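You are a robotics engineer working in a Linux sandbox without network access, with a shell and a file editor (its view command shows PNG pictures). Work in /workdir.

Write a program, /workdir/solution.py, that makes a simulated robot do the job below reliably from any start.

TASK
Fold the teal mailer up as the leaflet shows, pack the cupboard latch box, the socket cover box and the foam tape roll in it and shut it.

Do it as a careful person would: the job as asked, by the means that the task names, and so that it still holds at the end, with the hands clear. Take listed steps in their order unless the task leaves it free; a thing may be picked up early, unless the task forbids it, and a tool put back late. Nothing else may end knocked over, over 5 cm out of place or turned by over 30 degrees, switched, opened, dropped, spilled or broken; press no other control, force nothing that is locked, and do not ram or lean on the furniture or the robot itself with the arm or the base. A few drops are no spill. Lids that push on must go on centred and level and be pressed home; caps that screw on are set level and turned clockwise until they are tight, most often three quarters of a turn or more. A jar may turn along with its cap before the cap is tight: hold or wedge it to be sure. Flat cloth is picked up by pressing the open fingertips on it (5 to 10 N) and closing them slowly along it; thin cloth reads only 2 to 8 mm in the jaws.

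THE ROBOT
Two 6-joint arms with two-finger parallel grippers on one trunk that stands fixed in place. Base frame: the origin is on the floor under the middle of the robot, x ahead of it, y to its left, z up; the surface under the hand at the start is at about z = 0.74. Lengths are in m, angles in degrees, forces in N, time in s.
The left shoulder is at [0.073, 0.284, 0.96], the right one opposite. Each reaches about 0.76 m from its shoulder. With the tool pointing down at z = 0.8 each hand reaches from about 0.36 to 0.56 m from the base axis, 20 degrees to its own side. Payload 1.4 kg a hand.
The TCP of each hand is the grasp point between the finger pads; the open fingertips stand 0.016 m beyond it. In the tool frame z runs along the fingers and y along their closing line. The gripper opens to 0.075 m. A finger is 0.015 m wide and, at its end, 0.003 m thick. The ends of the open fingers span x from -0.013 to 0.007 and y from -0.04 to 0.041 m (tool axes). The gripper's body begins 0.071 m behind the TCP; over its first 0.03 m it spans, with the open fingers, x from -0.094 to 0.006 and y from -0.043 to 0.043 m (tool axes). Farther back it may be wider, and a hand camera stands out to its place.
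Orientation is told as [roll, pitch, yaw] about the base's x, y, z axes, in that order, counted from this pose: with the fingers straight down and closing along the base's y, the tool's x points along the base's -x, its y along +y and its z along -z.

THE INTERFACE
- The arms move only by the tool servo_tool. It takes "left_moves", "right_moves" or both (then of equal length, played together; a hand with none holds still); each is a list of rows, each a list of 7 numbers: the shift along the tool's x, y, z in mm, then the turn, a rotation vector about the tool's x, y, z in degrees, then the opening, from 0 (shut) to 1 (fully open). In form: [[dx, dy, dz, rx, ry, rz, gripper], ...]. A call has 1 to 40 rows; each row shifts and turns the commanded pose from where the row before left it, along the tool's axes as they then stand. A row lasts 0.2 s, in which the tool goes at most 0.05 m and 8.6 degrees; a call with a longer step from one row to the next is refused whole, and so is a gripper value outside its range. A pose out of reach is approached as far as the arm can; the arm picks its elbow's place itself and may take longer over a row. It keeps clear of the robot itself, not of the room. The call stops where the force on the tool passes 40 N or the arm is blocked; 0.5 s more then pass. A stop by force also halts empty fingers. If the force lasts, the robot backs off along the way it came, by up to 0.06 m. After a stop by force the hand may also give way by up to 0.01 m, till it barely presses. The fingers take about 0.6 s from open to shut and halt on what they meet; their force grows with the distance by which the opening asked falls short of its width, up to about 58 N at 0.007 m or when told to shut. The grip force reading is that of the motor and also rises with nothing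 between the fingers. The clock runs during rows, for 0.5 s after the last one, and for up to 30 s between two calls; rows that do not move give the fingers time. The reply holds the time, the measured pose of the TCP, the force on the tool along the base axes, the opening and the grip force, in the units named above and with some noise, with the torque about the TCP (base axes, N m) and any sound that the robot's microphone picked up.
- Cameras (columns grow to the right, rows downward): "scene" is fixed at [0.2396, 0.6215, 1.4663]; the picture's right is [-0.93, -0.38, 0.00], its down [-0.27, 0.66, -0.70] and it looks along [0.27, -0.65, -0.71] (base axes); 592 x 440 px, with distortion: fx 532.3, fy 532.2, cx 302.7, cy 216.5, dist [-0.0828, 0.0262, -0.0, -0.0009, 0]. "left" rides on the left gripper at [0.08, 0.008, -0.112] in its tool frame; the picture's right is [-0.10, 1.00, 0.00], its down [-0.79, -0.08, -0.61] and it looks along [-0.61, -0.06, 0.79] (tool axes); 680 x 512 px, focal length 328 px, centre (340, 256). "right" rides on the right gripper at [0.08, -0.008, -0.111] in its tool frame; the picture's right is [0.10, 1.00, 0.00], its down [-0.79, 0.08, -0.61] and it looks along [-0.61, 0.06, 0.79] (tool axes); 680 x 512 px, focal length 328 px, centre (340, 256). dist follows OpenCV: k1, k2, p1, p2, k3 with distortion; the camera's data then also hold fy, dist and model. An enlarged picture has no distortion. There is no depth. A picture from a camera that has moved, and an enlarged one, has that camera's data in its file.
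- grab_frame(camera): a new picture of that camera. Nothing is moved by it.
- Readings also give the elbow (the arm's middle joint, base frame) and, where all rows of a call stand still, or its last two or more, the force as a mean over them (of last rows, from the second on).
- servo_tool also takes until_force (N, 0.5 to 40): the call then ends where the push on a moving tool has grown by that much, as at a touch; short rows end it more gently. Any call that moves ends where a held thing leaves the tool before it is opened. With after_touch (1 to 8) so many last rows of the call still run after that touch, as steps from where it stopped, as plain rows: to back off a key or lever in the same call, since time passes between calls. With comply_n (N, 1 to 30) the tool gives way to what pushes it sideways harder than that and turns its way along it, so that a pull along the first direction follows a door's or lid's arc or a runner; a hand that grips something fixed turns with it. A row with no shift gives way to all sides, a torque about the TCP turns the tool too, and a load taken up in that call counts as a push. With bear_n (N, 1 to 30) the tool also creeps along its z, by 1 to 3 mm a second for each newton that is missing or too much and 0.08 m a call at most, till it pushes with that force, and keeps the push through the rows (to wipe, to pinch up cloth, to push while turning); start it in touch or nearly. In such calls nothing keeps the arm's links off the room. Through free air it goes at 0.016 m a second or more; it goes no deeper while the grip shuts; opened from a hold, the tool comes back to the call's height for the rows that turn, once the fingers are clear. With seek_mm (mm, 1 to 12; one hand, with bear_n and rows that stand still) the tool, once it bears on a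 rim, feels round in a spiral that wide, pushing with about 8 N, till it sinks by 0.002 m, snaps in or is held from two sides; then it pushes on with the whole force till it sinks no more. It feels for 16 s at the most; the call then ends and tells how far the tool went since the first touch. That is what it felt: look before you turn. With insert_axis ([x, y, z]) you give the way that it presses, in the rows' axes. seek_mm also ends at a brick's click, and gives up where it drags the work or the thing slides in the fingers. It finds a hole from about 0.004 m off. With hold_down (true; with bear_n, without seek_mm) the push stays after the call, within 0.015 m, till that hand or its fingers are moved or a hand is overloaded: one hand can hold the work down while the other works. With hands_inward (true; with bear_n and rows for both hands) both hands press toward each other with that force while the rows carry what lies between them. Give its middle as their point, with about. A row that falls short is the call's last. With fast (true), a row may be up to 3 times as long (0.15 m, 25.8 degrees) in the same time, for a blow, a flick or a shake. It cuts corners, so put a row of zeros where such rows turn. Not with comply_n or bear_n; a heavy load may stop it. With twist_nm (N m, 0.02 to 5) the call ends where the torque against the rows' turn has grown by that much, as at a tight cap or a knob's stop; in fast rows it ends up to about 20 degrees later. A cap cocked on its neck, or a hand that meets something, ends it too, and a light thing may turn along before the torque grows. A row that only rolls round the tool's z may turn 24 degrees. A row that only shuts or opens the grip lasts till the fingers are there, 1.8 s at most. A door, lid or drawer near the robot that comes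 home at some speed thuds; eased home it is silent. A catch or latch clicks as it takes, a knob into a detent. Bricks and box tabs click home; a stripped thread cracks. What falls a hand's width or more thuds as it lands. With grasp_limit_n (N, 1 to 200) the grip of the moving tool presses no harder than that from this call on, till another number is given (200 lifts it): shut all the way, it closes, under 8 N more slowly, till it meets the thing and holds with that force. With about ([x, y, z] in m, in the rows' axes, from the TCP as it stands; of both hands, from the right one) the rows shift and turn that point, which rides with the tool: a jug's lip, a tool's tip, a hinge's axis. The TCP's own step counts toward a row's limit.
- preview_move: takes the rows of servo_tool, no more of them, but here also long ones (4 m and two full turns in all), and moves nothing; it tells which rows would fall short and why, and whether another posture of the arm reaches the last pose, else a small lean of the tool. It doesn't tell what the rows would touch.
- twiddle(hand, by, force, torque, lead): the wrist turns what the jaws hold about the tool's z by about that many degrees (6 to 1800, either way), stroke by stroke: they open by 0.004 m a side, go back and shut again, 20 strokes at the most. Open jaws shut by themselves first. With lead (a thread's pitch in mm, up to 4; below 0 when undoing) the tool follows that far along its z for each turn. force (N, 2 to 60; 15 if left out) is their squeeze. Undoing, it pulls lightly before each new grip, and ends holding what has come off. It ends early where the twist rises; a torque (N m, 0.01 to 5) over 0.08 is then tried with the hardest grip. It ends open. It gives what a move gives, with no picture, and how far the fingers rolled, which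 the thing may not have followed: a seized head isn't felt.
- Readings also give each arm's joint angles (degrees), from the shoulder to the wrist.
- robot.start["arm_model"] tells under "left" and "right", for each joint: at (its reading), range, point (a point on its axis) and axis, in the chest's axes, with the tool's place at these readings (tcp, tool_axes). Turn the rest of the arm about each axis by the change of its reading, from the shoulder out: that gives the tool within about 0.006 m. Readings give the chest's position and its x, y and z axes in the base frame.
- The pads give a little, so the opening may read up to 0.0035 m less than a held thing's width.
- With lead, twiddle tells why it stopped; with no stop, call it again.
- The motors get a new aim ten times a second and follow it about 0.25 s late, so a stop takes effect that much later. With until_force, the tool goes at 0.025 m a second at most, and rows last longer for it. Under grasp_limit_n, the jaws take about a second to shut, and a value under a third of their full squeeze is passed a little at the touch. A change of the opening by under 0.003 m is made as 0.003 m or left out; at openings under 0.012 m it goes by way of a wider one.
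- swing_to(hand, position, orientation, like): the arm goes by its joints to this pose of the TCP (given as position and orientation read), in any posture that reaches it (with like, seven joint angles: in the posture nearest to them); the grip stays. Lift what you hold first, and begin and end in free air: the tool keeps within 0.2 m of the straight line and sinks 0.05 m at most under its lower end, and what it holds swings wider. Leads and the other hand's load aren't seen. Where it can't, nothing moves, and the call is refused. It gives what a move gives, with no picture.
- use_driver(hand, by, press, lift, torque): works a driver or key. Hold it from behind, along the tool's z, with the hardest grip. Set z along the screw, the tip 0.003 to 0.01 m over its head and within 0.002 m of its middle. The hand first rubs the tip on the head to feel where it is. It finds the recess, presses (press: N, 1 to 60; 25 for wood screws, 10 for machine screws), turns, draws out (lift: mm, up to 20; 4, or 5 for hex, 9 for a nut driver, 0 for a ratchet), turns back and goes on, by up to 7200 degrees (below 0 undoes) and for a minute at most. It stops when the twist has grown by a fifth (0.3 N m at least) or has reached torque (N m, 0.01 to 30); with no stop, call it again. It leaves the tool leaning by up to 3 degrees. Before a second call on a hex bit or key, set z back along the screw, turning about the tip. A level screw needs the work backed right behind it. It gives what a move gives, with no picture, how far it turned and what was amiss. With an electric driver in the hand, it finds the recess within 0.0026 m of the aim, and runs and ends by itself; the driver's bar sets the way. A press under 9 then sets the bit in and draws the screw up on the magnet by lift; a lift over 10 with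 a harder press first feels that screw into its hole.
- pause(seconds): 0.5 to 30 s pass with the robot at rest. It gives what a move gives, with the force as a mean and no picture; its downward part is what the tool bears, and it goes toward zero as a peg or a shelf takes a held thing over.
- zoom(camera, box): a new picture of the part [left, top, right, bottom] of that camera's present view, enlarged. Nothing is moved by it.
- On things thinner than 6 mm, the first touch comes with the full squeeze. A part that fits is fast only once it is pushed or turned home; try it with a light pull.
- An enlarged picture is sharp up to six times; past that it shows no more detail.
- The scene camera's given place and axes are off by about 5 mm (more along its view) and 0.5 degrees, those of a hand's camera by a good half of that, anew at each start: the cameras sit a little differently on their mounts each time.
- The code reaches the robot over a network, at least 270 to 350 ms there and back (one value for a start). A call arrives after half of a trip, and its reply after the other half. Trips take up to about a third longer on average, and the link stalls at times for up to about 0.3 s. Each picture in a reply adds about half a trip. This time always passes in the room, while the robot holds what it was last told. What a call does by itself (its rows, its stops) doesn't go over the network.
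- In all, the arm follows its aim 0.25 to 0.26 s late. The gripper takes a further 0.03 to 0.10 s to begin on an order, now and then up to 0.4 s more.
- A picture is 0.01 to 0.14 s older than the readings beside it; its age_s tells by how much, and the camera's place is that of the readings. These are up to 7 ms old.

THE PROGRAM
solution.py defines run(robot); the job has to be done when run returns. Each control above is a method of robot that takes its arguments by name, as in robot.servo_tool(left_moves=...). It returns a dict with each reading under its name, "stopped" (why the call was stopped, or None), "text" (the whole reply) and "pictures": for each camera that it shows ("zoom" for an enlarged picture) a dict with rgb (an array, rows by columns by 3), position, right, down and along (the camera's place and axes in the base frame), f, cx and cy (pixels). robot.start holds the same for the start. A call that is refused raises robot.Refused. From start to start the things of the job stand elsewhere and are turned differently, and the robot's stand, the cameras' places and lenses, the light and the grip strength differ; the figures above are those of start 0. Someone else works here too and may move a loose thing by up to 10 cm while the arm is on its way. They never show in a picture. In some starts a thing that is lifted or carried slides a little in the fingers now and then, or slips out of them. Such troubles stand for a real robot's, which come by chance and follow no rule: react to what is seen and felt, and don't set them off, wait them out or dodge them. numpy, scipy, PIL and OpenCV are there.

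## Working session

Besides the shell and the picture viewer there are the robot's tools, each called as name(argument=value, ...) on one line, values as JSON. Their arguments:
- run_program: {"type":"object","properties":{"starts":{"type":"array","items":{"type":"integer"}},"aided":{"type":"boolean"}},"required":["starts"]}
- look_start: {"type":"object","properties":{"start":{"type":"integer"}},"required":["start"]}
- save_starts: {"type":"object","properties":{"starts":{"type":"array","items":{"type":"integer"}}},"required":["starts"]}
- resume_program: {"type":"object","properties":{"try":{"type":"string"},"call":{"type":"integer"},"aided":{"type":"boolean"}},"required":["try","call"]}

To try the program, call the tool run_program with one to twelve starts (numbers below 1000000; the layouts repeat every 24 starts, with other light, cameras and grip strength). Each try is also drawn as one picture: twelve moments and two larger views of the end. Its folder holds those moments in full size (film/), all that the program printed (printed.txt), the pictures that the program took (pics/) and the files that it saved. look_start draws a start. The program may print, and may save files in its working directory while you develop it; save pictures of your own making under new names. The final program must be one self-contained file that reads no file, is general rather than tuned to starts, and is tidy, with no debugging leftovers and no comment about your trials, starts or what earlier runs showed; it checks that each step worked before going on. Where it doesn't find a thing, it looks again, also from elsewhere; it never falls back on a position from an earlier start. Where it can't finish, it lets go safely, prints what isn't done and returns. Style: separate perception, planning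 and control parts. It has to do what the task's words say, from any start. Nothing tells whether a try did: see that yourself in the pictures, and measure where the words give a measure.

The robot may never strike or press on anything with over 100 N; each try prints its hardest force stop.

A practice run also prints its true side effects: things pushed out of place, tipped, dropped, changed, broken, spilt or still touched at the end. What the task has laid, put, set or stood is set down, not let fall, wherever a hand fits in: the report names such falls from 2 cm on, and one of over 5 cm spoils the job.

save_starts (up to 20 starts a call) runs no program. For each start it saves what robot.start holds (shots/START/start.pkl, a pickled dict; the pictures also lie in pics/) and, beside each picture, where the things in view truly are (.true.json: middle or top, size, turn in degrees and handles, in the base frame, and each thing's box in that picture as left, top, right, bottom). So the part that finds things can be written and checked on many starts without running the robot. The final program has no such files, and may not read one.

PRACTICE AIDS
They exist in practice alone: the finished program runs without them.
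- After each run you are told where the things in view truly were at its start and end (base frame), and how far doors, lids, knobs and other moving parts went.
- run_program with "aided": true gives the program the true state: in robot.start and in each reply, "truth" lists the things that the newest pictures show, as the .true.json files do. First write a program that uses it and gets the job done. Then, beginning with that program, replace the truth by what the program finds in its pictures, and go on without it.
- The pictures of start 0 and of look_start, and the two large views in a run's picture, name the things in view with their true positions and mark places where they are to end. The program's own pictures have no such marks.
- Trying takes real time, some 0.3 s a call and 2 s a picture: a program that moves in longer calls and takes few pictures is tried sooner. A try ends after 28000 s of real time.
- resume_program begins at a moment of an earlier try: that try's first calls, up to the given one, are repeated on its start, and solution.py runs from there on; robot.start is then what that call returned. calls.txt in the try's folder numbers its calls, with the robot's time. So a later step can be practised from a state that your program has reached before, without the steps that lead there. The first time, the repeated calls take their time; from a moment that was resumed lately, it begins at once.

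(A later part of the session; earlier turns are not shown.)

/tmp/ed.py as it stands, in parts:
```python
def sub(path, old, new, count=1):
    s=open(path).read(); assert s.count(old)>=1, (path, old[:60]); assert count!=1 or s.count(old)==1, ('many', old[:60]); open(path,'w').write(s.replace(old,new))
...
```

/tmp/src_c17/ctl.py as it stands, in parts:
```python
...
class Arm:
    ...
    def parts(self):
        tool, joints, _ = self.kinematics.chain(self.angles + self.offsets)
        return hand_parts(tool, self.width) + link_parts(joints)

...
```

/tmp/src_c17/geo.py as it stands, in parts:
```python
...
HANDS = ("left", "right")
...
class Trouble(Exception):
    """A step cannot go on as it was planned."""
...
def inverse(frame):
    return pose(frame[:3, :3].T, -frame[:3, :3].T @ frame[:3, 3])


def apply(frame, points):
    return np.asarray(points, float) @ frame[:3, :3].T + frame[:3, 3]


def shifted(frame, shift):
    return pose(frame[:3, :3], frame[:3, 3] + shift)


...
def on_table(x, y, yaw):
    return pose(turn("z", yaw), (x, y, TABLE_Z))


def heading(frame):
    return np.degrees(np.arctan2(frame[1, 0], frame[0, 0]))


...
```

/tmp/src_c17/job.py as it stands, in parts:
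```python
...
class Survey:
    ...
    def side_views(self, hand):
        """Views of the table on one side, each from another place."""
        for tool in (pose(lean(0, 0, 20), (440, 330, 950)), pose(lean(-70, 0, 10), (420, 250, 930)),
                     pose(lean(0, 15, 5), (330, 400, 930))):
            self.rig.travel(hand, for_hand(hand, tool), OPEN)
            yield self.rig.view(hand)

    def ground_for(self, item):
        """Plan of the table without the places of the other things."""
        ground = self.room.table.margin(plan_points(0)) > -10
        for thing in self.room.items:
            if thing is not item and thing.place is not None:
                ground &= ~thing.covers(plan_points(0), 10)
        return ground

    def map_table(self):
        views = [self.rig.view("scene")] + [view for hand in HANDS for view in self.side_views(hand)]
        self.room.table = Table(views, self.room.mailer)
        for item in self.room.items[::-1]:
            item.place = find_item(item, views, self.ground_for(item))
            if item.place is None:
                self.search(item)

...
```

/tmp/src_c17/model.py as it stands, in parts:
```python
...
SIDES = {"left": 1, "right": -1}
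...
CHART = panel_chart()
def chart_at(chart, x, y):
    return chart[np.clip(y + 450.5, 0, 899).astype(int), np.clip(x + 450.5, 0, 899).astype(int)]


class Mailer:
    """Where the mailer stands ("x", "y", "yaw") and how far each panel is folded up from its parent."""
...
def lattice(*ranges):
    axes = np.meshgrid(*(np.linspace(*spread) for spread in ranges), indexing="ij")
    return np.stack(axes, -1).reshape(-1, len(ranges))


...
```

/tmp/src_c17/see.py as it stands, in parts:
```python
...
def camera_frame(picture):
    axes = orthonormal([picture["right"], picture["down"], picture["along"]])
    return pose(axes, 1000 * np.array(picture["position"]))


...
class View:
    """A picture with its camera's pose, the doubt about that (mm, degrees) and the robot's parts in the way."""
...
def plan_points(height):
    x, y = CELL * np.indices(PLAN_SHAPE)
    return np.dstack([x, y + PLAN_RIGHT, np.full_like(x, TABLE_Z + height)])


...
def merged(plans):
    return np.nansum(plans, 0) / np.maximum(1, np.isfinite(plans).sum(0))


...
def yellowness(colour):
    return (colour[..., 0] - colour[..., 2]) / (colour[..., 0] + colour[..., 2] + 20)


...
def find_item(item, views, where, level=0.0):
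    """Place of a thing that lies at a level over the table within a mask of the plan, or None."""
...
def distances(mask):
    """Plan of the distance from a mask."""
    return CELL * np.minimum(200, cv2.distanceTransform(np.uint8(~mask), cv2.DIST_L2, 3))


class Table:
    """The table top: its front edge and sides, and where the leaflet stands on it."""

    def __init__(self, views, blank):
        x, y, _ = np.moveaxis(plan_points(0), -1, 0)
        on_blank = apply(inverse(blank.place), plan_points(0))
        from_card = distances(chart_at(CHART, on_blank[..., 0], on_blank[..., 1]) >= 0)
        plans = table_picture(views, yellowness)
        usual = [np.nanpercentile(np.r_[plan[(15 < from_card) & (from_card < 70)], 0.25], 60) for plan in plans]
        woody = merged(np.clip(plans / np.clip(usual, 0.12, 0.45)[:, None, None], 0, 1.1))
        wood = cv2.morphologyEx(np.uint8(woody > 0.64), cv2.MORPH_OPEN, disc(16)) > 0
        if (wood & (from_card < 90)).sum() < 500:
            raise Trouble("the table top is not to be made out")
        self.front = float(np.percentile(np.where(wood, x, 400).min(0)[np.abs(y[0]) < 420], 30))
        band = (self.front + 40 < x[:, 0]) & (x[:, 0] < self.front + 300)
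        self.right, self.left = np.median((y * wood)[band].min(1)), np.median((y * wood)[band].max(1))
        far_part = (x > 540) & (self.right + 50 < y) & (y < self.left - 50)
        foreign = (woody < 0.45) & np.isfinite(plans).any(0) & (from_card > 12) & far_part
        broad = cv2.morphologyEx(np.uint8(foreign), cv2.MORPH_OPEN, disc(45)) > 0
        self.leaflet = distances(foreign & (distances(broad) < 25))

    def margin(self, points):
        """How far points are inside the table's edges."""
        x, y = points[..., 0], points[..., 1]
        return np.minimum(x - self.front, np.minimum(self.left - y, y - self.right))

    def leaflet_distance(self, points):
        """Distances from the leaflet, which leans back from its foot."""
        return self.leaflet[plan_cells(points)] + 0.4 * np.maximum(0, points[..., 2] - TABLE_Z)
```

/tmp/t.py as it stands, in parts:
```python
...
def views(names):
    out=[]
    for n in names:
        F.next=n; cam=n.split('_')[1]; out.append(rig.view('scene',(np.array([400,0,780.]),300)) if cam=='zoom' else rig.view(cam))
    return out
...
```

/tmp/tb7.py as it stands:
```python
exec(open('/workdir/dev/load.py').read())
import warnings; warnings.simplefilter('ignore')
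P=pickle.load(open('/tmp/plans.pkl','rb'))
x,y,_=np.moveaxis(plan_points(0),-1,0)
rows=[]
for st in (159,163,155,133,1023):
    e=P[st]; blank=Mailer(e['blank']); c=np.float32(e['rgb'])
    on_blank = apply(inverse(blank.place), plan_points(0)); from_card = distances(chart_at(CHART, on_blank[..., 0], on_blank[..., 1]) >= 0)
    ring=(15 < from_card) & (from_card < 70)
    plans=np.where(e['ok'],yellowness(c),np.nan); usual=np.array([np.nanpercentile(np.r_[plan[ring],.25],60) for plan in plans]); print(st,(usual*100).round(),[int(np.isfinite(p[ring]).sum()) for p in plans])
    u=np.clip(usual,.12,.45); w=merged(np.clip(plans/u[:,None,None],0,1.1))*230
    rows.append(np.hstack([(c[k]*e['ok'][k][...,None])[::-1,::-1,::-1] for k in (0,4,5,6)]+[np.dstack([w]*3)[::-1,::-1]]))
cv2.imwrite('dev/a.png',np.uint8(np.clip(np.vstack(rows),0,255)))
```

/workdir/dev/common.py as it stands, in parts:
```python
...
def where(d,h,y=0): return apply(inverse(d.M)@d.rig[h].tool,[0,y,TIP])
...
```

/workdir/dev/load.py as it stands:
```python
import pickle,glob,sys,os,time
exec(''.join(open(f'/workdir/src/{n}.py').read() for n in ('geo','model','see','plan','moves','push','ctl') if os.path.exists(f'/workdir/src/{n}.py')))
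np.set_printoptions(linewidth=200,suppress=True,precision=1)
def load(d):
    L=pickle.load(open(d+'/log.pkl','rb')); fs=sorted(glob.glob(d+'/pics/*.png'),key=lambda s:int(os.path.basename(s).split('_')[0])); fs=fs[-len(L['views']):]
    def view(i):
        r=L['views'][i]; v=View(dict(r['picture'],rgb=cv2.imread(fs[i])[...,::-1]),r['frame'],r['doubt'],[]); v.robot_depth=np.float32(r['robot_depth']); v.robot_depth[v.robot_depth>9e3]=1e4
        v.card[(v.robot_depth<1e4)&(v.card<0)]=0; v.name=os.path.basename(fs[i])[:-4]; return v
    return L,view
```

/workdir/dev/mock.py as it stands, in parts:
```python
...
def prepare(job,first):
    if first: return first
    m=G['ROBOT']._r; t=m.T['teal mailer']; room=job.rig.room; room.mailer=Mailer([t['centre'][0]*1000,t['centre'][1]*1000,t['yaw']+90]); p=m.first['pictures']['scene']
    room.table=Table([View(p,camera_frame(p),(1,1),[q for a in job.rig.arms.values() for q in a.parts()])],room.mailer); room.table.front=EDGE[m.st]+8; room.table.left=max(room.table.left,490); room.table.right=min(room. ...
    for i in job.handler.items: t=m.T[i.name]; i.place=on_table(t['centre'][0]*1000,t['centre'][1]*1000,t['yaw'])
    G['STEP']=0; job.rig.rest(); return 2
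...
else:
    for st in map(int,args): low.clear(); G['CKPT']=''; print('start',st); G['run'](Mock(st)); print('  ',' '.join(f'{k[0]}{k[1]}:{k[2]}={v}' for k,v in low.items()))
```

View /workdir/dev/a.png

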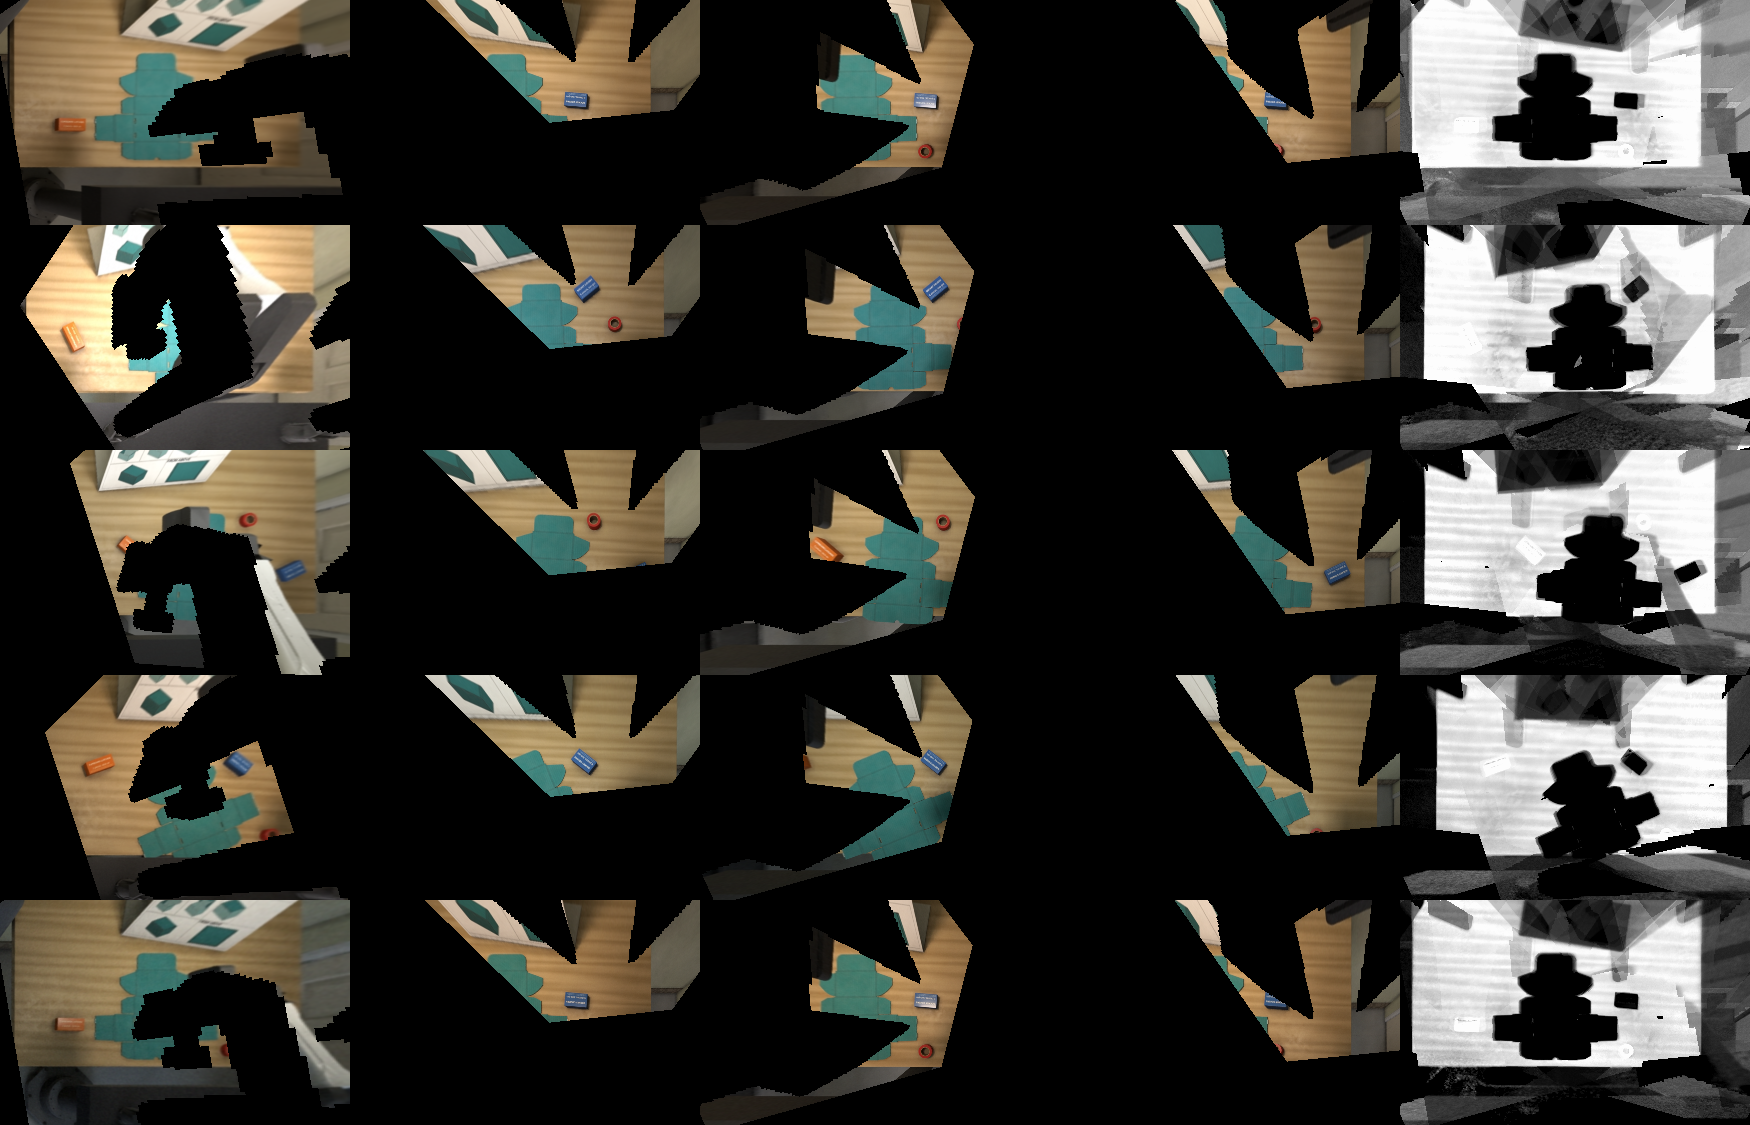

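```bash
cd /workdir; cat > /tmp/tb8.py <<'E'
exec(open('/workdir/dev/load.py').read())
P=pickle.load(open('/tmp/plans.pkl','rb'))
R=[-658,-612,-604,-657,-604,-560,-608,-656,-612,-556,-608,-560,-606,-610,-658,-506,-508,-606,-708,-560,-658,-560,-606,-508]
F=[184,282,330,232,232,280,232,182,232,232,232,232,330,184,184,232,180,184,280,232,232,184,184,184]
x,y,_=np.moveaxis(plan_points(0),-1,0)
def drops(lines):
    d=np.ma.masked_invalid(lines[:,:-6]-lines[:,6:])
    return np.pad(np.where(d.count(0)>20,np.ma.median(d,0).filled(0),0),3),np.pad(d.count(0),3)
rows=[]
for st in sorted(P,key=lambda s:(s%24,s)):
    e=P[st]; blank=Mailer(e['blank'])
    plans=np.where(e['ok'],yellowness(np.float32(e['rgb'])),np.nan)
    on_blank = apply(inverse(blank.place), plan_points(0)); from_card = distances(chart_at(CHART, on_blank[..., 0], on_blank[..., 1]) >= 0)
    N=np.where(from_card>8,plans,np.nan); front=F[st%24]
    band = (front + 20 < x[:, 0]) & (x[:, 0] < front + 400)
    s=f"{st%24:2d} {st:4d}"; row=[]
    for lines,co,true,first in ((N[1:,band].reshape(-1,350)[:,::-1],-y[0,::-1],-R[st%24],380),(N[1:,band].reshape(-1,350),y[0],R[st%24]+1156,380),(N[:,::-1][:,:,np.abs(y[0])<440].transpose(0,2,1).reshape(-1,225),-x[::-1,0],-front,-420)):
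        prof,cnt=drops(lines); near=np.abs(co-true)<24; inside=(co>first)&(co<true-24); outside=co>true+24
        top=prof>0.6*prof[near].max(); at=co[near&top].mean()-true
        s+=f" | {prof[near].max():.3f} at{at:4.0f} n{cnt[near][prof[near].argmax()]:3d} in {prof[inside].max():.3f} out {np.r_[prof[outside],0].max():.3f}"; row+=[prof[near].max(),at,prof[inside].max(),np.r_[prof[outside],0].max()]
    rows.append(row)
    if st>150 or st in(133,86,18,132) or max(row[2::4])>0.03 or min(row[0::4])<.1: print(s)
np.set_printoptions(precision=3); print(np.percentile(rows,[0,3,50,97,100],axis=0))
E
python3 /tmp/tb8.py
```

```text
 7  151 | 0.215 at   2 n 67 in 0.003 out 0.000 | 0.234 at   2 n110 in 0.004 out 0.007 | 0.214 at   2 n279 in 0.023 out 0.006
 8  152 | 0.210 at   2 n 92 in 0.001 out 0.000 | 0.217 at   6 n 90 in 0.002 out 0.010 | 0.187 at   0 n188 in 0.017 out 0.036
 9  153 | 0.202 at   2 n 92 in 0.000 out 0.003 | 0.222 at   2 n 83 in 0.003 out 0.002 | 0.175 at   2 n385 in 0.016 out 0.055
11  155 | 0.216 at   0 n 93 in 0.001 out 0.002 | 0.240 at   4 n 90 in 0.003 out 0.005 | 0.207 at   0 n 99 in 0.018 out 0.011
12  132 | 0.196 at   2 n 98 in 0.016 out 0.000 | 0.241 at   0 n112 in 0.007 out 0.001 | 0.169 at   6 n272 in 0.009 out 0.006
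13   13 | 0.205 at   0 n 79 in 0.002 out 0.000 | 0.229 at   6 n 84 in 0.004 out 0.003 | 0.167 at   4 n195 in 0.030 out 0.039
13  133 | 0.215 at   0 n 70 in 0.005 out 0.000 | 0.231 at   8 n 77 in 0.004 out 0.001 | 0.208 at   8 n 89 in 0.026 out 0.018
13  157 | 0.212 at   0 n 71 in 0.003 out 0.000 | 0.221 at   8 n 79 in 0.003 out 0.007 | 0.188 at   4 n 68 in 0.025 out 0.043
14   86 | 0.226 at   0 n 70 in 0.004 out 0.000 | 0.241 at   4 n110 in 0.005 out 0.001 | 0.234 at   4 n165 in 0.022 out 0.012
15  159 | 0.167 at   0 n134 in -0.002 out 0.004 | 0.226 at   0 n 80 in 0.003 out 0.001 | 0.190 at   4 n308 in 0.021 out 0.045
15 1023 | 0.252 at   0 n133 in 0.003 out 0.002 | 0.256 at   0 n 81 in 0.006 out 0.001 | 0.293 at   0 n268 in 0.018 out 0.030
15 1047 | 0.189 at   0 n135 in 0.000 out 0.003 | 0.240 at   0 n 79 in 0.004 out 0.000 | 0.212 at   4 n336 in 0.013 out 0.009
16 1024 | 0.229 at   2 n107 in 0.001 out 0.001 | 0.250 at   0 n 75 in 0.006 out 0.000 | 0.229 at   0 n265 in 0.023 out 0.026
18   18 | 0.001 at -20 n 97 in 0.003 out 0.000 | 0.248 at   0 n149 in 0.004 out 0.005 | 0.220 at   0 n254 in 0.016 out 0.020
18   42 | 0.003 at -20 n 92 in 0.003 out 0.000 | 0.243 at   2 n147 in 0.003 out 0.001 | 0.201 at   0 n231 in 0.018 out 0.008
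19  163 | 0.203 at  -2 n 91 in 0.000 out 0.002 | 0.230 at   6 n 91 in 0.004 out 0.000 | 0.182 at   4 n184 in 0.017 out 0.017
23 1031 | 0.195 at   2 n109 in -0.001 out 0.003 | 0.236 at   4 n 74 in 0.003 out 0.000 | 0.160 at   4 n294 in 0.022 out 0.013
[[  0.001 -20.     -0.002   0.      0.212  -4.      0.001   0.      0.156  -4.      0.009   0.003]
 [  0.17   -1.68   -0.001   0.      0.219  -2.      0.001   0.      0.167   0.      0.013   0.005]
 [  0.212   2.      0.003   0.      0.237   2.      0.004   0.005   0.207   2.      0.019   0.013]
 [  0.25    4.      0.009   0.003   0.265   7.68    0.012   0.009   0.278   8.      0.026   0.054]
 [  0.258   6.      0.016   0.004   0.298  10.      0.015   0.012   0.293  18.      0.03    0.157]]
```

```bash
cd /workdir; cat > /tmp/p2.py <<'E'
exec(open('/tmp/ed.py').read())
s=open('src/see.py').read()
a=s.index('class Table:'); b=s.index('        far_part = ')
s=s[:a]+'''def wood_extent(plans, places):
    """How far the wood is seen to go along the plans' rows before its yellow drops in most of them."""
    drops = np.ma.masked_invalid(np.vstack(plans[..., :-6] - plans[..., 6:]))
    ended = (drops.count(0) < 20) | (np.ma.median(drops, 0).filled(0) > 0.08)
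    return float(places[5 + np.argmax(np.r_[ended, True])])


class Table:
    """The table top: its front edge and sides, and where the leaflet stands on it."""

    def __init__(self, views, blank):
        x, y, _ = np.moveaxis(plan_points(0), -1, 0)
        on_blank = apply(inverse(blank.place), plan_points(0))
        from_card = distances(chart_at(CHART, on_blank[..., 0], on_blank[..., 1]) >= 0)
        plans = table_picture(views, yellowness)
        bare, xs, ys = np.where(from_card > 8, plans, np.nan), x[:, 0], y[0]
        self.front = wood_extent(bare[:, xs < 440][:, ::-1, np.abs(ys) < 440].swapaxes(1, 2), xs[xs < 440][::-1])
        band = bare[:, (self.front + 20 < xs) & (xs < self.front + 400)]
        self.left = wood_extent(band[..., ys > 360], ys[ys > 360])
        self.right = wood_extent(band[..., ys < -360][..., ::-1], ys[ys < -360][::-1])
        if self.front > 400 or min(self.left, -self.right) < 400:
            raise Trouble("the table's edges are not to be made out")
        usual = [np.nanpercentile(np.r_[plan[(15 < from_card) & (from_card < 70)], 0.25], 60) for plan in plans]
        woody = merged(np.clip(plans / np.clip(usual, 0.12, 0.45)[:, None, None], 0, 1.1))
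'''+s[b:]
open('src/see.py','w').write(s)
E
python3 /tmp/p2.py; cat > /tmp/tb9.py <<'E'
exec(open('/workdir/dev/load.py').read())
P=pickle.load(open('/tmp/plans.pkl','rb'))
R=[-658,-612,-604,-657,-604,-560,-608,-656,-612,-556,-608,-560,-606,-610,-658,-506,-508,-606,-708,-560,-658,-560,-606,-508]
F=[184,282,330,232,232,280,232,182,232,232,232,232,330,184,184,232,180,184,280,232,232,184,184,184]
def table_picture(views,measure): return np.where(views['ok'],measure(np.float32(views['rgb'])),np.nan)
for sel in (slice(0,7),slice(1,7)):
    rows=[]
    for st in sorted(P,key=lambda s:(s%24,s)):
        e=P[st]
        try: t=Table(dict(ok=e['ok'][sel],rgb=e['rgb'][sel]),Mailer(e['blank']))
        except Trouble: print(st,'X'); continue
        k=st%24; rows.append([t.front-F[k],t.right-R[k],R[k]+1156-t.left])
        if np.abs(rows[-1]).max()>9: print(st,rows[-1])
    print(np.percentile(rows,[0,5,50,95,100],axis=0))
E
python3 /tmp/tb9.py; grep -n "table\.\(front\|margin\|left\|right\)" src/*.py
```

```text
151 X
11 [0.0, -12.0, 0.0]
83 [-20.0, 4.0, -4.0]
20 [-4.0, -10.0, 2.0]
[[-20.  -12.   -8. ]
 [ -4.   -4.   -4. ]
 [  0.    1.    2. ]
 [  4.    4.    4.9]
 [  4.    8.    8. ]]
13 [32.0, 2.0, -2.0]
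133 [28.0, 2.0, -6.0]
157 [36.0, 2.0, -6.0]
[[-6. -4. -6.]
 [-6. -2. -4.]
 [ 0.  0.  2.]
 [ 4.  4.  4.]
 [36.  8.  6.]]
src/job.py:61:        ground = self.room.table.margin(plan_points(0)) > -10
src/job.py:560:        return on_table(max(table.front + 68, free[0] if free else reaches[-1]), y, yaw)
src/plan.py:191:        if (room.table.margin(hull).min() > 22 and not cramp(place @ grasp)
src/push.py:38:    side, nearest = np.sign(wrap(yaws)), max(370, table.front + 65)
src/push.py:55:        self.open_ground = off_robot & (table.margin(ground) > 20)
src/push.py:83:                + np.maximum(0, max(self.table.front + 65, 300) - weight) ** 2 / 150
```

```bash
cd /workdir; sed -i 's/for st in (159,163,155,133,1023)/for st in (151,83,11,13)/; s/for k in (0,4,5,6)/for k in (0,2,5,6)/' /tmp/tb7.py; python3 /tmp/tb7.py
```

```text
151 [27. 28. 27. 28. 30. 30. 29.] [5021, 1703, 2398, 786, 3031, 2629, 2300]
83 [25. 25. 23. 24. 23. 23. 22.] [2837, 1854, 4005, 1321, 2159, 3213, 1401]
11 [19. 20. 19. 20. 23. 22. 21.] [4441, 1888, 3943, 1330, 2039, 3096, 1321]
13 [26. 27. 27. 27. 18. 14. 22.] [4996, 1484, 3599, 1226, 2052, 2935, 2200]
```

View /workdir/dev/a.png

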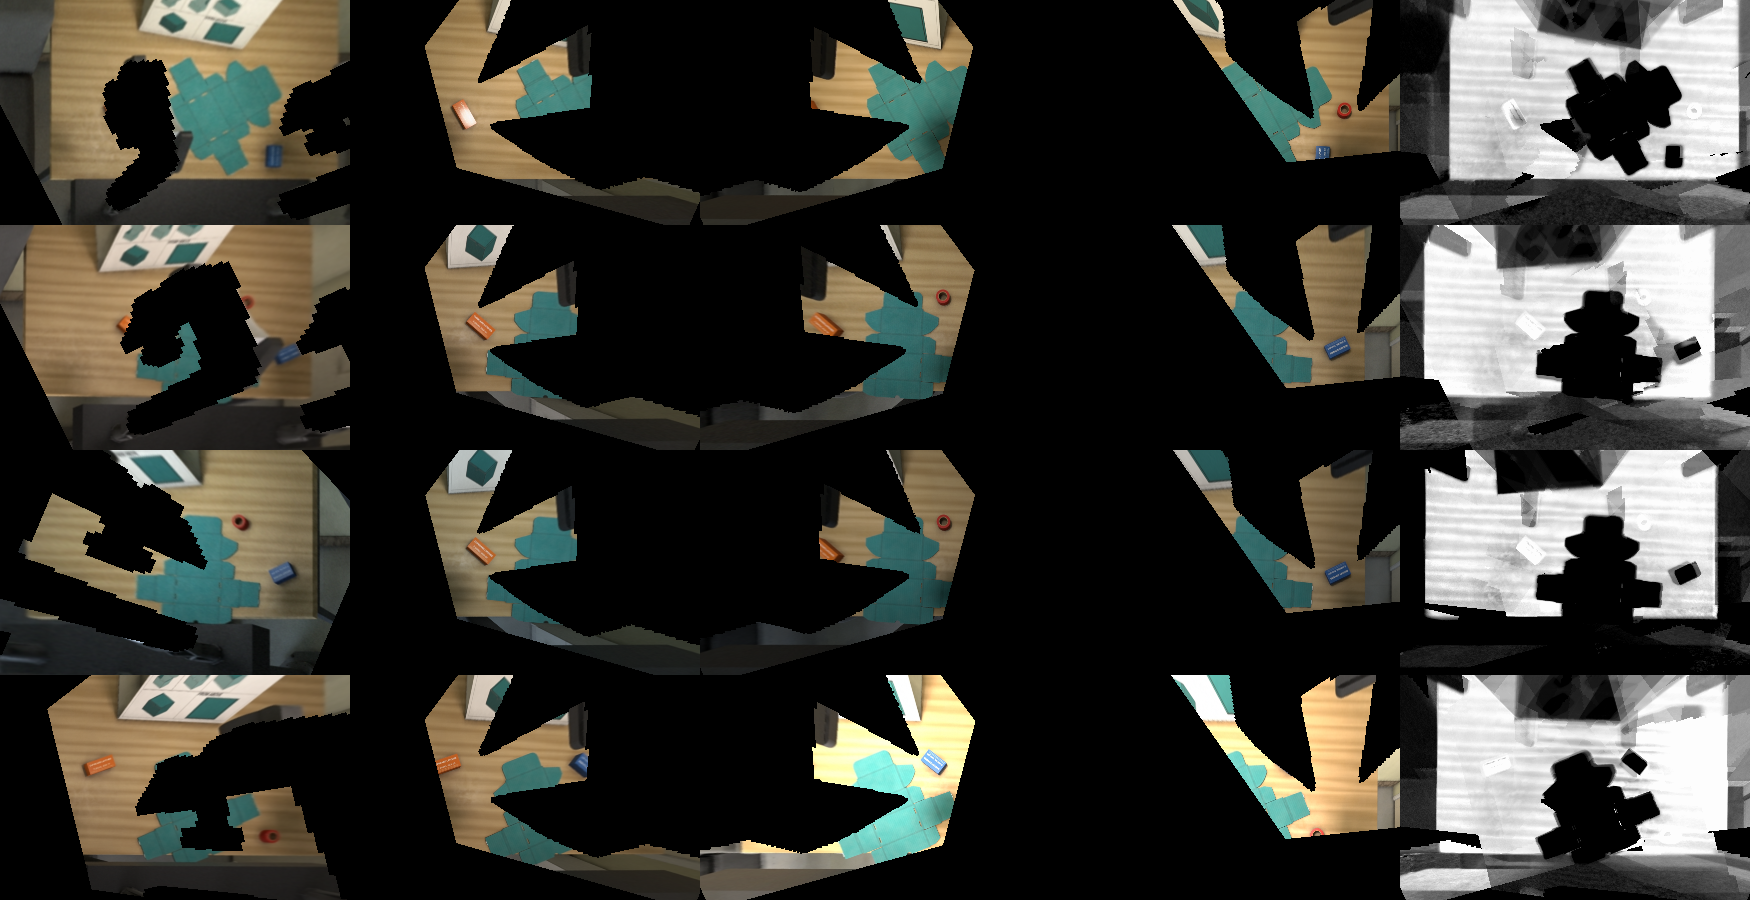

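```bash
cd /workdir; cat > /tmp/tb10.py <<'E'
exec(open('/workdir/dev/load.py').read())
import warnings; warnings.simplefilter('ignore')
P=pickle.load(open('/tmp/plans.pkl','rb'))
R=[-658,-612,-604,-657,-604,-560,-608,-656,-612,-556,-608,-560,-606,-610,-658,-506,-508,-606,-708,-560,-658,-560,-606,-508]
F=[184,282,330,232,232,280,232,182,232,232,232,232,330,184,184,232,180,184,280,232,232,184,184,184]
x,y,_=np.moveaxis(plan_points(0),-1,0); xs,ys=x[:,0],y[0]
for v0 in (0,1):
  rows=[]
  for st in sorted(P,key=lambda s:(s%24,s)):
    e=P[st]; blank=Mailer(e['blank'])
    plans=np.where(e['ok'],yellowness(np.float32(e['rgb'])),np.nan)[v0:]
    on_blank = apply(inverse(blank.place), plan_points(0)); from_card = distances(chart_at(CHART, on_blank[..., 0], on_blank[..., 1]) >= 0)
    bare=np.where(from_card>8,plans,np.nan); front=F[st%24]; band = bare[:, (front + 20 < xs) & (xs < front + 400)]; row=[]
    for pl,co,true in ((band[..., ys < -400][..., ::-1], -ys[ys < -400][::-1],-R[st%24]),(band[..., ys > 400], ys[ys > 400],R[st%24]+1156),(bare[:, xs < 440][:, ::-1, np.abs(ys) < 440].swapaxes(1, 2), -xs[xs < 440][::-1],-front)):
        d=np.nanmean(pl[...,:-6]-pl[...,6:],0); n=np.isfinite(d).sum(0); co=co[3:-3]; share=(d>0.08).sum(0)/np.maximum(n,1)
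        near=np.abs(co-true)<24; ins=co<true-26
        row+=[share[near].max() if true<700 else 1,np.r_[share[ins],0].max(),n[co<true].min()]
    rows.append(row)
    if min(row[0::3])<.75 or max(row[1::3])>.3 or min(row[2::3])<25: print(st,np.round(np.array(row)*[100,100,1,100,100,1,100,100,1]))
  print(np.percentile(rows,[0,3,50,97,100],axis=0)*[100,100,1,100,100,1,100,100,1])
E
python3 /tmp/tb10.py
```

```text
26 [100.  19.  95. 100.  17.  95. 100.  35. 102.]
79 [ 70.  14.  56. 100.   0.  76. 100.  12.  87.]
10 [100.  12.  87. 100.  33.  88. 100.  18.  80.]
12 [100.  37.  95. 100.  12.  95. 100.   1.  90.]
36 [100.  35.  95. 100.   8.  92. 100.   0.  83.]
60 [100.  37.  95. 100.  20.  95. 100.   1.  90.]
132 [100.  39.  95. 100.   9.  95.  96.   2.  91.]
20 [100.  34.  63. 100.   0.  88.  97.  28.  82.]
44 [100.  29.  60. 100.   0.  89. 100.  30.  75.]
22 [100.   0.  94. 100.   0.  76.  75.  19. 127.]
1031 [100.   0.  94. 100.  19.  74.  74.  16.  92.]
[[ 69.9   0.   56.  100.    0.   69.   74.3   0.   47. ]
 [ 78.3   0.   63.  100.    0.   74.   76.1   0.8  52.8]
 [100.   12.1  88.  100.    0.   87.  100.   15.   92. ]
 [100.   36.5  95.  100.   25.5  95.  100.   27.6 134.8]
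 [100.   38.9  95.  100.   32.6  95.  100.   35.  137. ]]
10 [100.  12.  87. 100.  34.  88. 100.  17.  66.]
34 [100.  13.  87. 100.  32.  88. 100.  17.  66.]
12 [100.  36.  95. 100.   9.  94. 100.   1.  81.]
36 [100.  38.  95. 100.   8.  92. 100.   0.  83.]
60 [100.  37.  95. 100.  11.  93.  97.   1.  83.]
132 [100.  38.  95. 100.  11.  95.  98.   1.  85.]
13 [100.   0.  75. 100.   0.  80. 100.   9.   8.]
133 [100.   0.  70. 100.   0.  76. 100.   1.   2.]
157 [100.   0.  72. 100.   0.  76. 100.   3.   0.]
[[ 98.8   0.   56.  100.    0.   69.   95.5   0.    0. ]
 [100.    0.   60.  100.    0.   73.   97.1   1.2  11.2]
 [100.   13.2  86.  100.    0.   86.  100.   13.6  66. ]
 [100.   36.7  95.  100.   22.8  95.  100.   25.9 119.8]
 [100.   37.9  95.  100.   33.7  95.  100.   27.7 123. ]]
```

```bash
cd /workdir; cat > /tmp/p3.py <<'E'
exec(open('/tmp/ed.py').read())
s=open('src/see.py').read()
a=s.index('def wood_extent'); b=s.index('        usual = [np.nanp')
s=s[:a]+'''def wood_extent(plans, places):
    """How far along the plans' rows the wood is seen to go before its yellow drops in most of them."""
    drops = plans[..., :-6] - plans[..., 6:]
    seen, dropping = np.isfinite(drops).any(0).sum(0), (merged(drops) > 0.08).sum(0)
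    return float(places[5 + np.argmax(np.r_[(seen < 10) | (dropping > 0.65 * seen), True])])


class Table:
    """The table top: its front edge and sides, as the hands' views show them, and where the leaflet stands on it."""

    def __init__(self, scene, views, blank):
        x, y, _ = np.moveaxis(plan_points(0), -1, 0)
        on_blank = apply(inverse(blank.place), plan_points(0))
        from_card = distances(chart_at(CHART, on_blank[..., 0], on_blank[..., 1]) >= 0)
        plans = table_picture([scene, *views], yellowness)
        bare, xs, ys = np.where(from_card > 8, plans[1:], np.nan), x[:, 0], y[0]
        self.front = wood_extent(bare[:, xs < 440][:, ::-1, np.abs(ys) < 440].swapaxes(1, 2), xs[xs < 440][::-1])
        band = bare[:, (self.front + 20 < xs) & (xs < self.front + 400)]
        self.left = wood_extent(band[..., ys > 380], ys[ys > 380])
        self.right = wood_extent(band[..., ys < -380][..., ::-1], ys[ys < -380][::-1])
        if self.front > 400 or min(self.left, -self.right) < 410:
            raise Trouble("the table's edges are not to be made out")
'''+s[b:]
open('src/see.py','w').write(s)
sub('src/job.py','''        views = [self.rig.view("scene")] + [view for hand in HANDS for view in self.side_views(hand)]
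        self.room.table = Table(views, self.room.mailer)
        for item in self.room.items[::-1]:
            item.place = find_item(item, views, self.ground_for(item))''','''        scene, views = self.rig.view("scene"), [view for hand in HANDS for view in self.side_views(hand)]
        self.room.table = Table(scene, views, self.room.mailer)
        for item in self.room.items[::-1]:
            item.place = find_item(item, [scene, *views], self.ground_for(item))''')
E
python3 /tmp/p3.py; cat > /tmp/tb9.py <<'E'
exec(open('/workdir/dev/load.py').read())
P=pickle.load(open('/tmp/plans.pkl','rb'))
R=[-658,-612,-604,-657,-604,-560,-608,-656,-612,-556,-608,-560,-606,-610,-658,-506,-508,-606,-708,-560,-658,-560,-606,-508]
F=[184,282,330,232,232,280,232,182,232,232,232,232,330,184,184,232,180,184,280,232,232,184,184,184]
def table_picture(views,measure): e=views[0]; return np.where(e['ok'],measure(np.float32(e['rgb'])),np.nan)
rows=[]
for st in sorted(P,key=lambda s:(s%24,s)):
    e=P[st]
    try: t=Table(e,[],Mailer(e['blank']))
    except Trouble: print(st,'X'); continue
    k=st%24; rows.append([t.front-F[k],t.right-R[k],R[k]+1156-t.left])
    if np.abs(rows[-1]).max()>7: print(st,rows[-1])
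print(np.percentile(rows,[0,5,50,95,100],axis=0))
E
python3 /tmp/tb9.py; grep -n "Table(" dev/*.py
```

```text
145 [-2.0, 0.0, -8.0]
8 [0.0, 4.0, -8.0]
56 [0.0, 4.0, -8.0]
60 [-10.0, -2.0, 2.0]
132 [-10.0, -2.0, 2.0]
13 [20.0, 2.0, -2.0]
133 [16.0, 2.0, -6.0]
157 [20.0, 2.0, -6.0]
18 [0.0, 8.0, 0.0]
42 [0.0, 8.0, 0.0]
[[-10.  -4.  -8.]
 [ -6.  -2.  -6.]
 [  0.   0.   0.]
 [  4.   4.   4.]
 [ 20.   8.   6.]]
dev/mock.py:38:    room.table=Table([View(p,camera_frame(p),(1,1),[q for a in job.rig.arms.values() for q in a.parts()])],room.mailer); room.table.front=EDGE[m.st]+8; room.table.left=max(room.table.left,490); room.table.right=min(room.table.right,-490)
dev/t5.py:8:    T=Table(V,Mailer(L['mailer'])); mg=T.margin(plan_points(0)); where=mg>0
dev/t8.py:9:    T=Table([View(p,camera_frame(p),(1,1),[q for a in A.values() for q in a.parts()])],blank); f=T.front; T.front=EDGE[s]+10
```

```bash
cd /workdir; sed -i 's/return float(places\[5 + np.argmax/return float(places[4 + np.argmax/' src/see.py; python3 /tmp/tb9.py | tail -5; cat > /tmp/p4.py <<'E'
exec(open('/tmp/ed.py').read())
s=open('dev/mock.py').read()
a=s.index("    room.table=Table("); b=s.index("    for i in job.handler.items: t=")
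s=s[:a]+"""    RR=[-658,-612,-604,-657,-604,-560,-608,-656,-612,-556,-608,-560,-606,-610,-658,-506,-508,-606,-708,-560,-658,-560,-606,-508][m.st]; FF=[184,282,330,232,232,280,232,182,232,232,232,232,330,204,184,232,180,184,280,232,232,184,184,184][m.st]
    ex=iter([FF+8,RR+1156-8,RR+8]); G['wood_extent']=lambda *a: next(ex); sc=View(p,camera_frame(p),(1,1),[q for a in job.rig.arms.values() for q in a.parts()]); room.table=Table(sc,[sc],room.mailer)
"""+s[b:]
open('dev/mock.py','w').write(s)
E
python3 /tmp/p4.py; python3 dev/build.py e5.py; (python3 dev/mock.py -q 0 1 2 3 4 5 6 7 8 9 10 11 > /tmp/ma.txt 2>&1 &) ; time python3 dev/mock.py -q 12 13 14 15 16 17 18 19 20 21 22 23 > /tmp/mb.txt 2>&1; sleep 10; cat /tmp/ma.txt /tmp/mb.txt | paste -sd' ' | sed 's/start/\nstart/g'
```

```text
[[-6.  0. -4.]
 [-2.  2. -2.]
 [ 4.  4.  4.]
 [ 8.  8.  8.]
 [24. 12. 10.]]

start 0    98.6 DONE     
start 1    100.2 DONE     
start 2    75.6 DONE     
start 3    113.1 DONE     
start 4    87.7 DONE     
start 5    100.2 DONE     
start 6    100.4 DONE     
start 7    59.0 DONE     
start 8    111.6 DONE     
start 9    119.8 DONE     
start 10    115.3 DONE     
start 11    127.2 DONE     
start 12    12.2 TROUBLE 10 there is no room to set the foam tape roll aside    15.6 FAILED in 2 ~~~~^^^^^^   File "solution.py", line 2743, in attempt     step()     ~~~~^^   File "solution.py", line 2244, in clear_table     self.set_aside(item)     ~~~~~~~~~~~~~~^^^^^^   File "solution.py", line 2238, in set_aside     self.survey.search(item)     ~~~~~~~~~~~~~~~~~~^^^^^^   File "solution.py", line 1883, in search     views = [self.rig.view("scene")]              ~~~~~~~~~~~~~^^^^^^^^^   File "solution.py", line 1798, in view     picture = self.hear(self.robot.grab_frame(camera=camera))["pictures"][camera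]                         ^^^^^^^^^^^^^^^^^^^^^   File "solution.py", line 2777, in __getattr__     f = getattr(self._r, k) AttributeError: 'Mock' object has no attribute 'grab_frame'      
start 13    100.3 DONE     
start 14    89.1 DONE     
start 15    116.0 DONE     
start 16    102.0 DONE     
start 17    99.0 DONE     
start 18    97.9 DONE     
start 19    116.0 DONE     
start 20    69.5 DONE     
start 21    115.7 DONE     
start 22    100.6 DONE     
start 23    124.3 DONE    
real	1m5.388s
user	1m2.202s
sys	0m2.107s
```

```bash
cd /workdir; sed -n '/^def grasps/,$p' src/plan.py; sed -n '/^class Item/,$p' src/model.py
```

```text
def grasps(item, loose):
    """Tool poses on a thing, in its own frame, the squarest first; loose ones lean and leave it askew in the hand."""
    found, slants = [], lattice((0, 36, 5), (-20, 20, 5), (-6, 6, 3), (0, 18, 2)) if loose else [(0, 0, 0, 0)]
    for yaw in range(0, 360, 30) if item.round else (0, 180):
        for pitch, skew, roll, shift in slants:
            if not (item.round and (skew or shift)):
                height = GRASP_HEIGHT + abs(roll) / 2 + pitch / 12
                tool = fingertip((-shift, 0, height), turn("z", skew) @ lean(0, roll, pitch))
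                found.append((pitch + 1.5 * abs(skew) + 3 * abs(roll) + shift, pose(turn("z", yaw)) @ tool))
    return [tool for _, tool in sorted(found, key=lambda pair: pair[0])]


def can_grasp(arm, tool):
    return (not any(np.all(np.less(gap(tool, refused), (30, 14))) for refused in arm.refused)
            and all(posture_for(arm, goal) is not None for goal in (tool, backed(tool, 70))))


def cramp(tool):
    """By how much a hand is nearer to the robot's own stand than it should be."""
    return max(0, STAND_FRONT + 10 - np.vstack(hand_parts(tool, OPEN))[:, 0].min())


def choose_grasp(arm, item, place, others, loose):
    """The squarest grasp that the arm reaches with its open hand clear of the other things, or None.

    A loose one may also be cramped, as little as can be.
    """
    cramped = []
    for grasp in grasps(item, loose):
        hand = np.vstack(hand_parts(place @ grasp, OPEN))
        body = hand[hand[:, 2] > TABLE_Z + 10]
        if all(thing.distance(body) > 6 for thing in others) and can_grasp(arm, place @ grasp):
            if not cramp(place @ grasp):
                return grasp
            cramped.append(grasp)
    return min(cramped, key=lambda grasp: cramp(place @ grasp)) if cramped and loose else None


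def parking_place(arm, item, grasp, others, room):
    """A free place far to the arm's side, where the thing can be set down with this grasp and taken up squarely."""
    def awkwardness(spot):
        x, y, yaw = spot
        return max(485 - y, (y - 485) / 5) + 0.15 * abs(x - 380) + 40 * abs(cos_sin(yaw)[1])

    for x, y, yaw in sorted(lattice((265, 535, 19), (385, 565, 13), (-180, 150, 12)), key=awkwardness):
        place = on_table(x, y * SIDES[arm.hand], yaw)
        hull, farther = apply(place, item.hull), shifted(place, (12, 8 * SIDES[arm.hand], 0))
        if (room.table.margin(hull).min() > 22 and not cramp(place @ grasp)
                and all(thing.distance(hull) > (20 if thing is room.mailer else 45) for thing in others)
                and can_grasp(arm, place @ grasp)
                and all(choose_grasp(arm, item, near, others, False) is not None for near in (farther, place))):
            return place
    raise Trouble(f"there is no room to set the {item.name} aside")
class Item:
    """A thing to pack: its size, with the long side along its own x, and where it was last seen."""

    def __init__(self, name, colour, size, hole=0.0):
        self.name, self.colour, self.size, self.round = name, colour, np.array(size, float), hole > 0
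        angles = np.radians(np.arange(0, 361, 15))
        circle, square = np.c_[np.cos(angles), np.sin(angles)], np.array([(1, 1), (-1, 1), (-1, -1), (1, -1)])
        unit_rim = circle if self.round else square
        rim = unit_rim * self.size[:2] / 2
        self.top = np.vstack([rim, unit_rim * hole / 2]) if self.round else rim
        self.hull = np.vstack([np.c_[rim, np.full(len(rim), z)] for z in (0, self.size[2])])
        self.place = None

    def covers(self, points, margin):
        """Whether points lie within a margin of the thing, seen from above."""
        return np.all(np.abs(apply(inverse(self.place), points)[..., :2]) < self.size[:2] / 2 + margin, -1)

    def distance(self, points):
        local = apply(inverse(self.place), points) - (0, 0, self.size[2] / 2)
        return np.linalg.norm(np.maximum(0, np.abs(local) - self.size / 2), axis=1).min()


def packing_list():
    return [Item("cupboard latch box", "orange", (105, 48, 18)), Item("socket cover box", "blue", (85, 52, 17)),
            Item("foam tape roll", "red", (52, 52, 16), hole=32)]
```

```bash
cd /workdir; cat > /tmp/p5.py <<'E'
exec(open('/tmp/ed.py').read())
sub('src/plan.py','''    """A free place far to the arm's side, where the thing can be set down with this grasp and taken up squarely."""
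''','''    """A free place far to the arm's side, where the thing can be set down with this grasp and taken up squarely.

    One with room and reach to spare is preferred.
    """
''')
sub('src/plan.py','''    for x, y, yaw in sorted(lattice((265, 535, 19), (385, 565, 13), (-180, 150, 12)), key=awkwardness):
        place = on_table(x, y * SIDES[arm.hand], yaw)
        hull, farther = apply(place, item.hull), shifted(place, (12, 8 * SIDES[arm.hand], 0))
''','''    spots = sorted(lattice((265, 535, 19), (385, 565, 13), (-180, 150, 12)), key=awkwardness)
    for spare, (x, y, yaw) in product((1, 0), spots):
        place = on_table(x, y * SIDES[arm.hand], yaw)
        hull, farther = apply(place, item.hull), shifted(place, spare * np.array([12, 8 * SIDES[arm.hand], 0]))
''')
sub('src/plan.py','(20 if thing is room.mailer else 45)','(20 if thing is room.mailer else 30 + 15 * spare)')
sub('dev/mock.py','ex=iter([FF+8,RR+1156-8,RR+8])',"SH=int(os.environ.get('SH',8)); ex=iter([FF+SH,RR+1156-SH,RR+SH])")
sub('dev/mock.py',"print('  ',' '.join(f'{k[0]}{k[1]}:{k[2]}={v}' for k,v in low.items()))","print('  ',' '.join(f'{k[0]}{k[1]}:{k[2]}={v}' for k,v in low.items()),[(*i.place[:2,3].round().astype(int).tolist(),round(heading(i.place))) for i in G['JOB'].handler.items])")
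E
python3 /tmp/p5.py; python3 dev/build.py e5.py; export SH=14; (python3 dev/mock.py -q 0 1 2 3 4 5 6 7 8 9 10 11 > /tmp/ma.txt 2>&1 &) ; time python3 dev/mock.py -q 12 13 14 15 16 17 18 19 20 21 22 23 > /tmp/mb.txt 2>&1; sleep 10; cat /tmp/ma.txt /tmp/mb.txt | paste -sd' ' | sed 's/start/\nstart/g' | cut -c1-200; SH=4 python3 dev/mock.py -q 12; SH=8 python3 dev/mock.py -q 12
```

```text
start 0    98.6 DONE     [(385, 430, 0), (475, -490, 0), (357, -535, -3)] 
start 1    100.2 DONE     [(385, 475, -180), (385, -490, -180), (505, -490, -180)] 
start 2    75.8 DONE     [(430, 490, 0), (462, -471, 52), (400, -385, 0)] 
start 3    113.1 DONE     [(385, 430, 0), (385, -490, 0), (505, -490, -180)] 
start 4    87.7 DONE     [(385, 490, 0), (505, -490, 60), (385, -490, 0)] 
start 5    105.6 DONE     [(385, 490, -180), (490, -475, -90), (385, -490, 0)] 
start 6    100.2 DONE     [(385, 475, -180), (505, -490, 60), (385, -505, -180)] 
start 7    58.6 DONE     [(385, 430, -180), (325, -490, 0), (451, -472, -57)] 
start 8    111.6 DONE     [(385, 475, 0), (385, -490, 0), (505, -490, 0)] 
start 9    119.8 DONE     [(385, 490, 0), (385, -490, -180), (505, -490, 0)] 
start 10    115.3 DONE     [(385, 475, -180), (505, -490, 60), (385, -490, -180)] 
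start 11    127.2 DONE     [(385, 490, 0), (385, -490, -180), (505, -490, 0)] 
start 12    110.9 DONE     [(430, 475, -180), (459, -463, 156), (400, -535, 0)] 
start 13    100.1 DONE     [(385, 475, 0), (505, -490, 60), (385, -490, -180)] 
start 14    89.1 DONE     [(385, 430, -180), (385, -490, 0), (561, -473, -120)] 
start 15    115.8 DONE     [(385, 490, 0), (385, -430, 0), (505, -430, 0)] 
start 16    102.0 DONE     [(385, 490, -180), (385, -445, 0), (505, -445, 0)] 
start 17    98.6 DONE     [(385, 475, 0), (265, -490, -60), (385, -490, -180)] 
start 18    97.9 DONE     [(385, 385, -180), (385, -490, 0), (505, -490, -180)] 
start 19    111.4 DONE     [(385, 490, 0), (490, -475, -90), (385, -490, 0)] 
start 20    69.5 DONE     [(385, 430, 0), (318, -466, -160), (447, -497, -101)] 
start 21    115.7 DONE     [(385, 490, -180), (385, -490, 0), (265, -490, 0)] 
start 22    99.8 DONE     [(385, 475, 0), (385, -490, 0), (505, -475, 0)] 
start 23    124.3 DONE     [(385, 490, -180), (505, -430, -180), (385, -445, 0)]
start 12
   117.5 DONE
    [(415, 490, -180), (459, -463, 156), (385, -550, 0)]
start 12
   117.9 DONE
    [(415, 490, -180), (459, -463, 156), (400, -535, 0)]
real	1m7.534s
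user	1m4.553s
sys	0m2.229s
```

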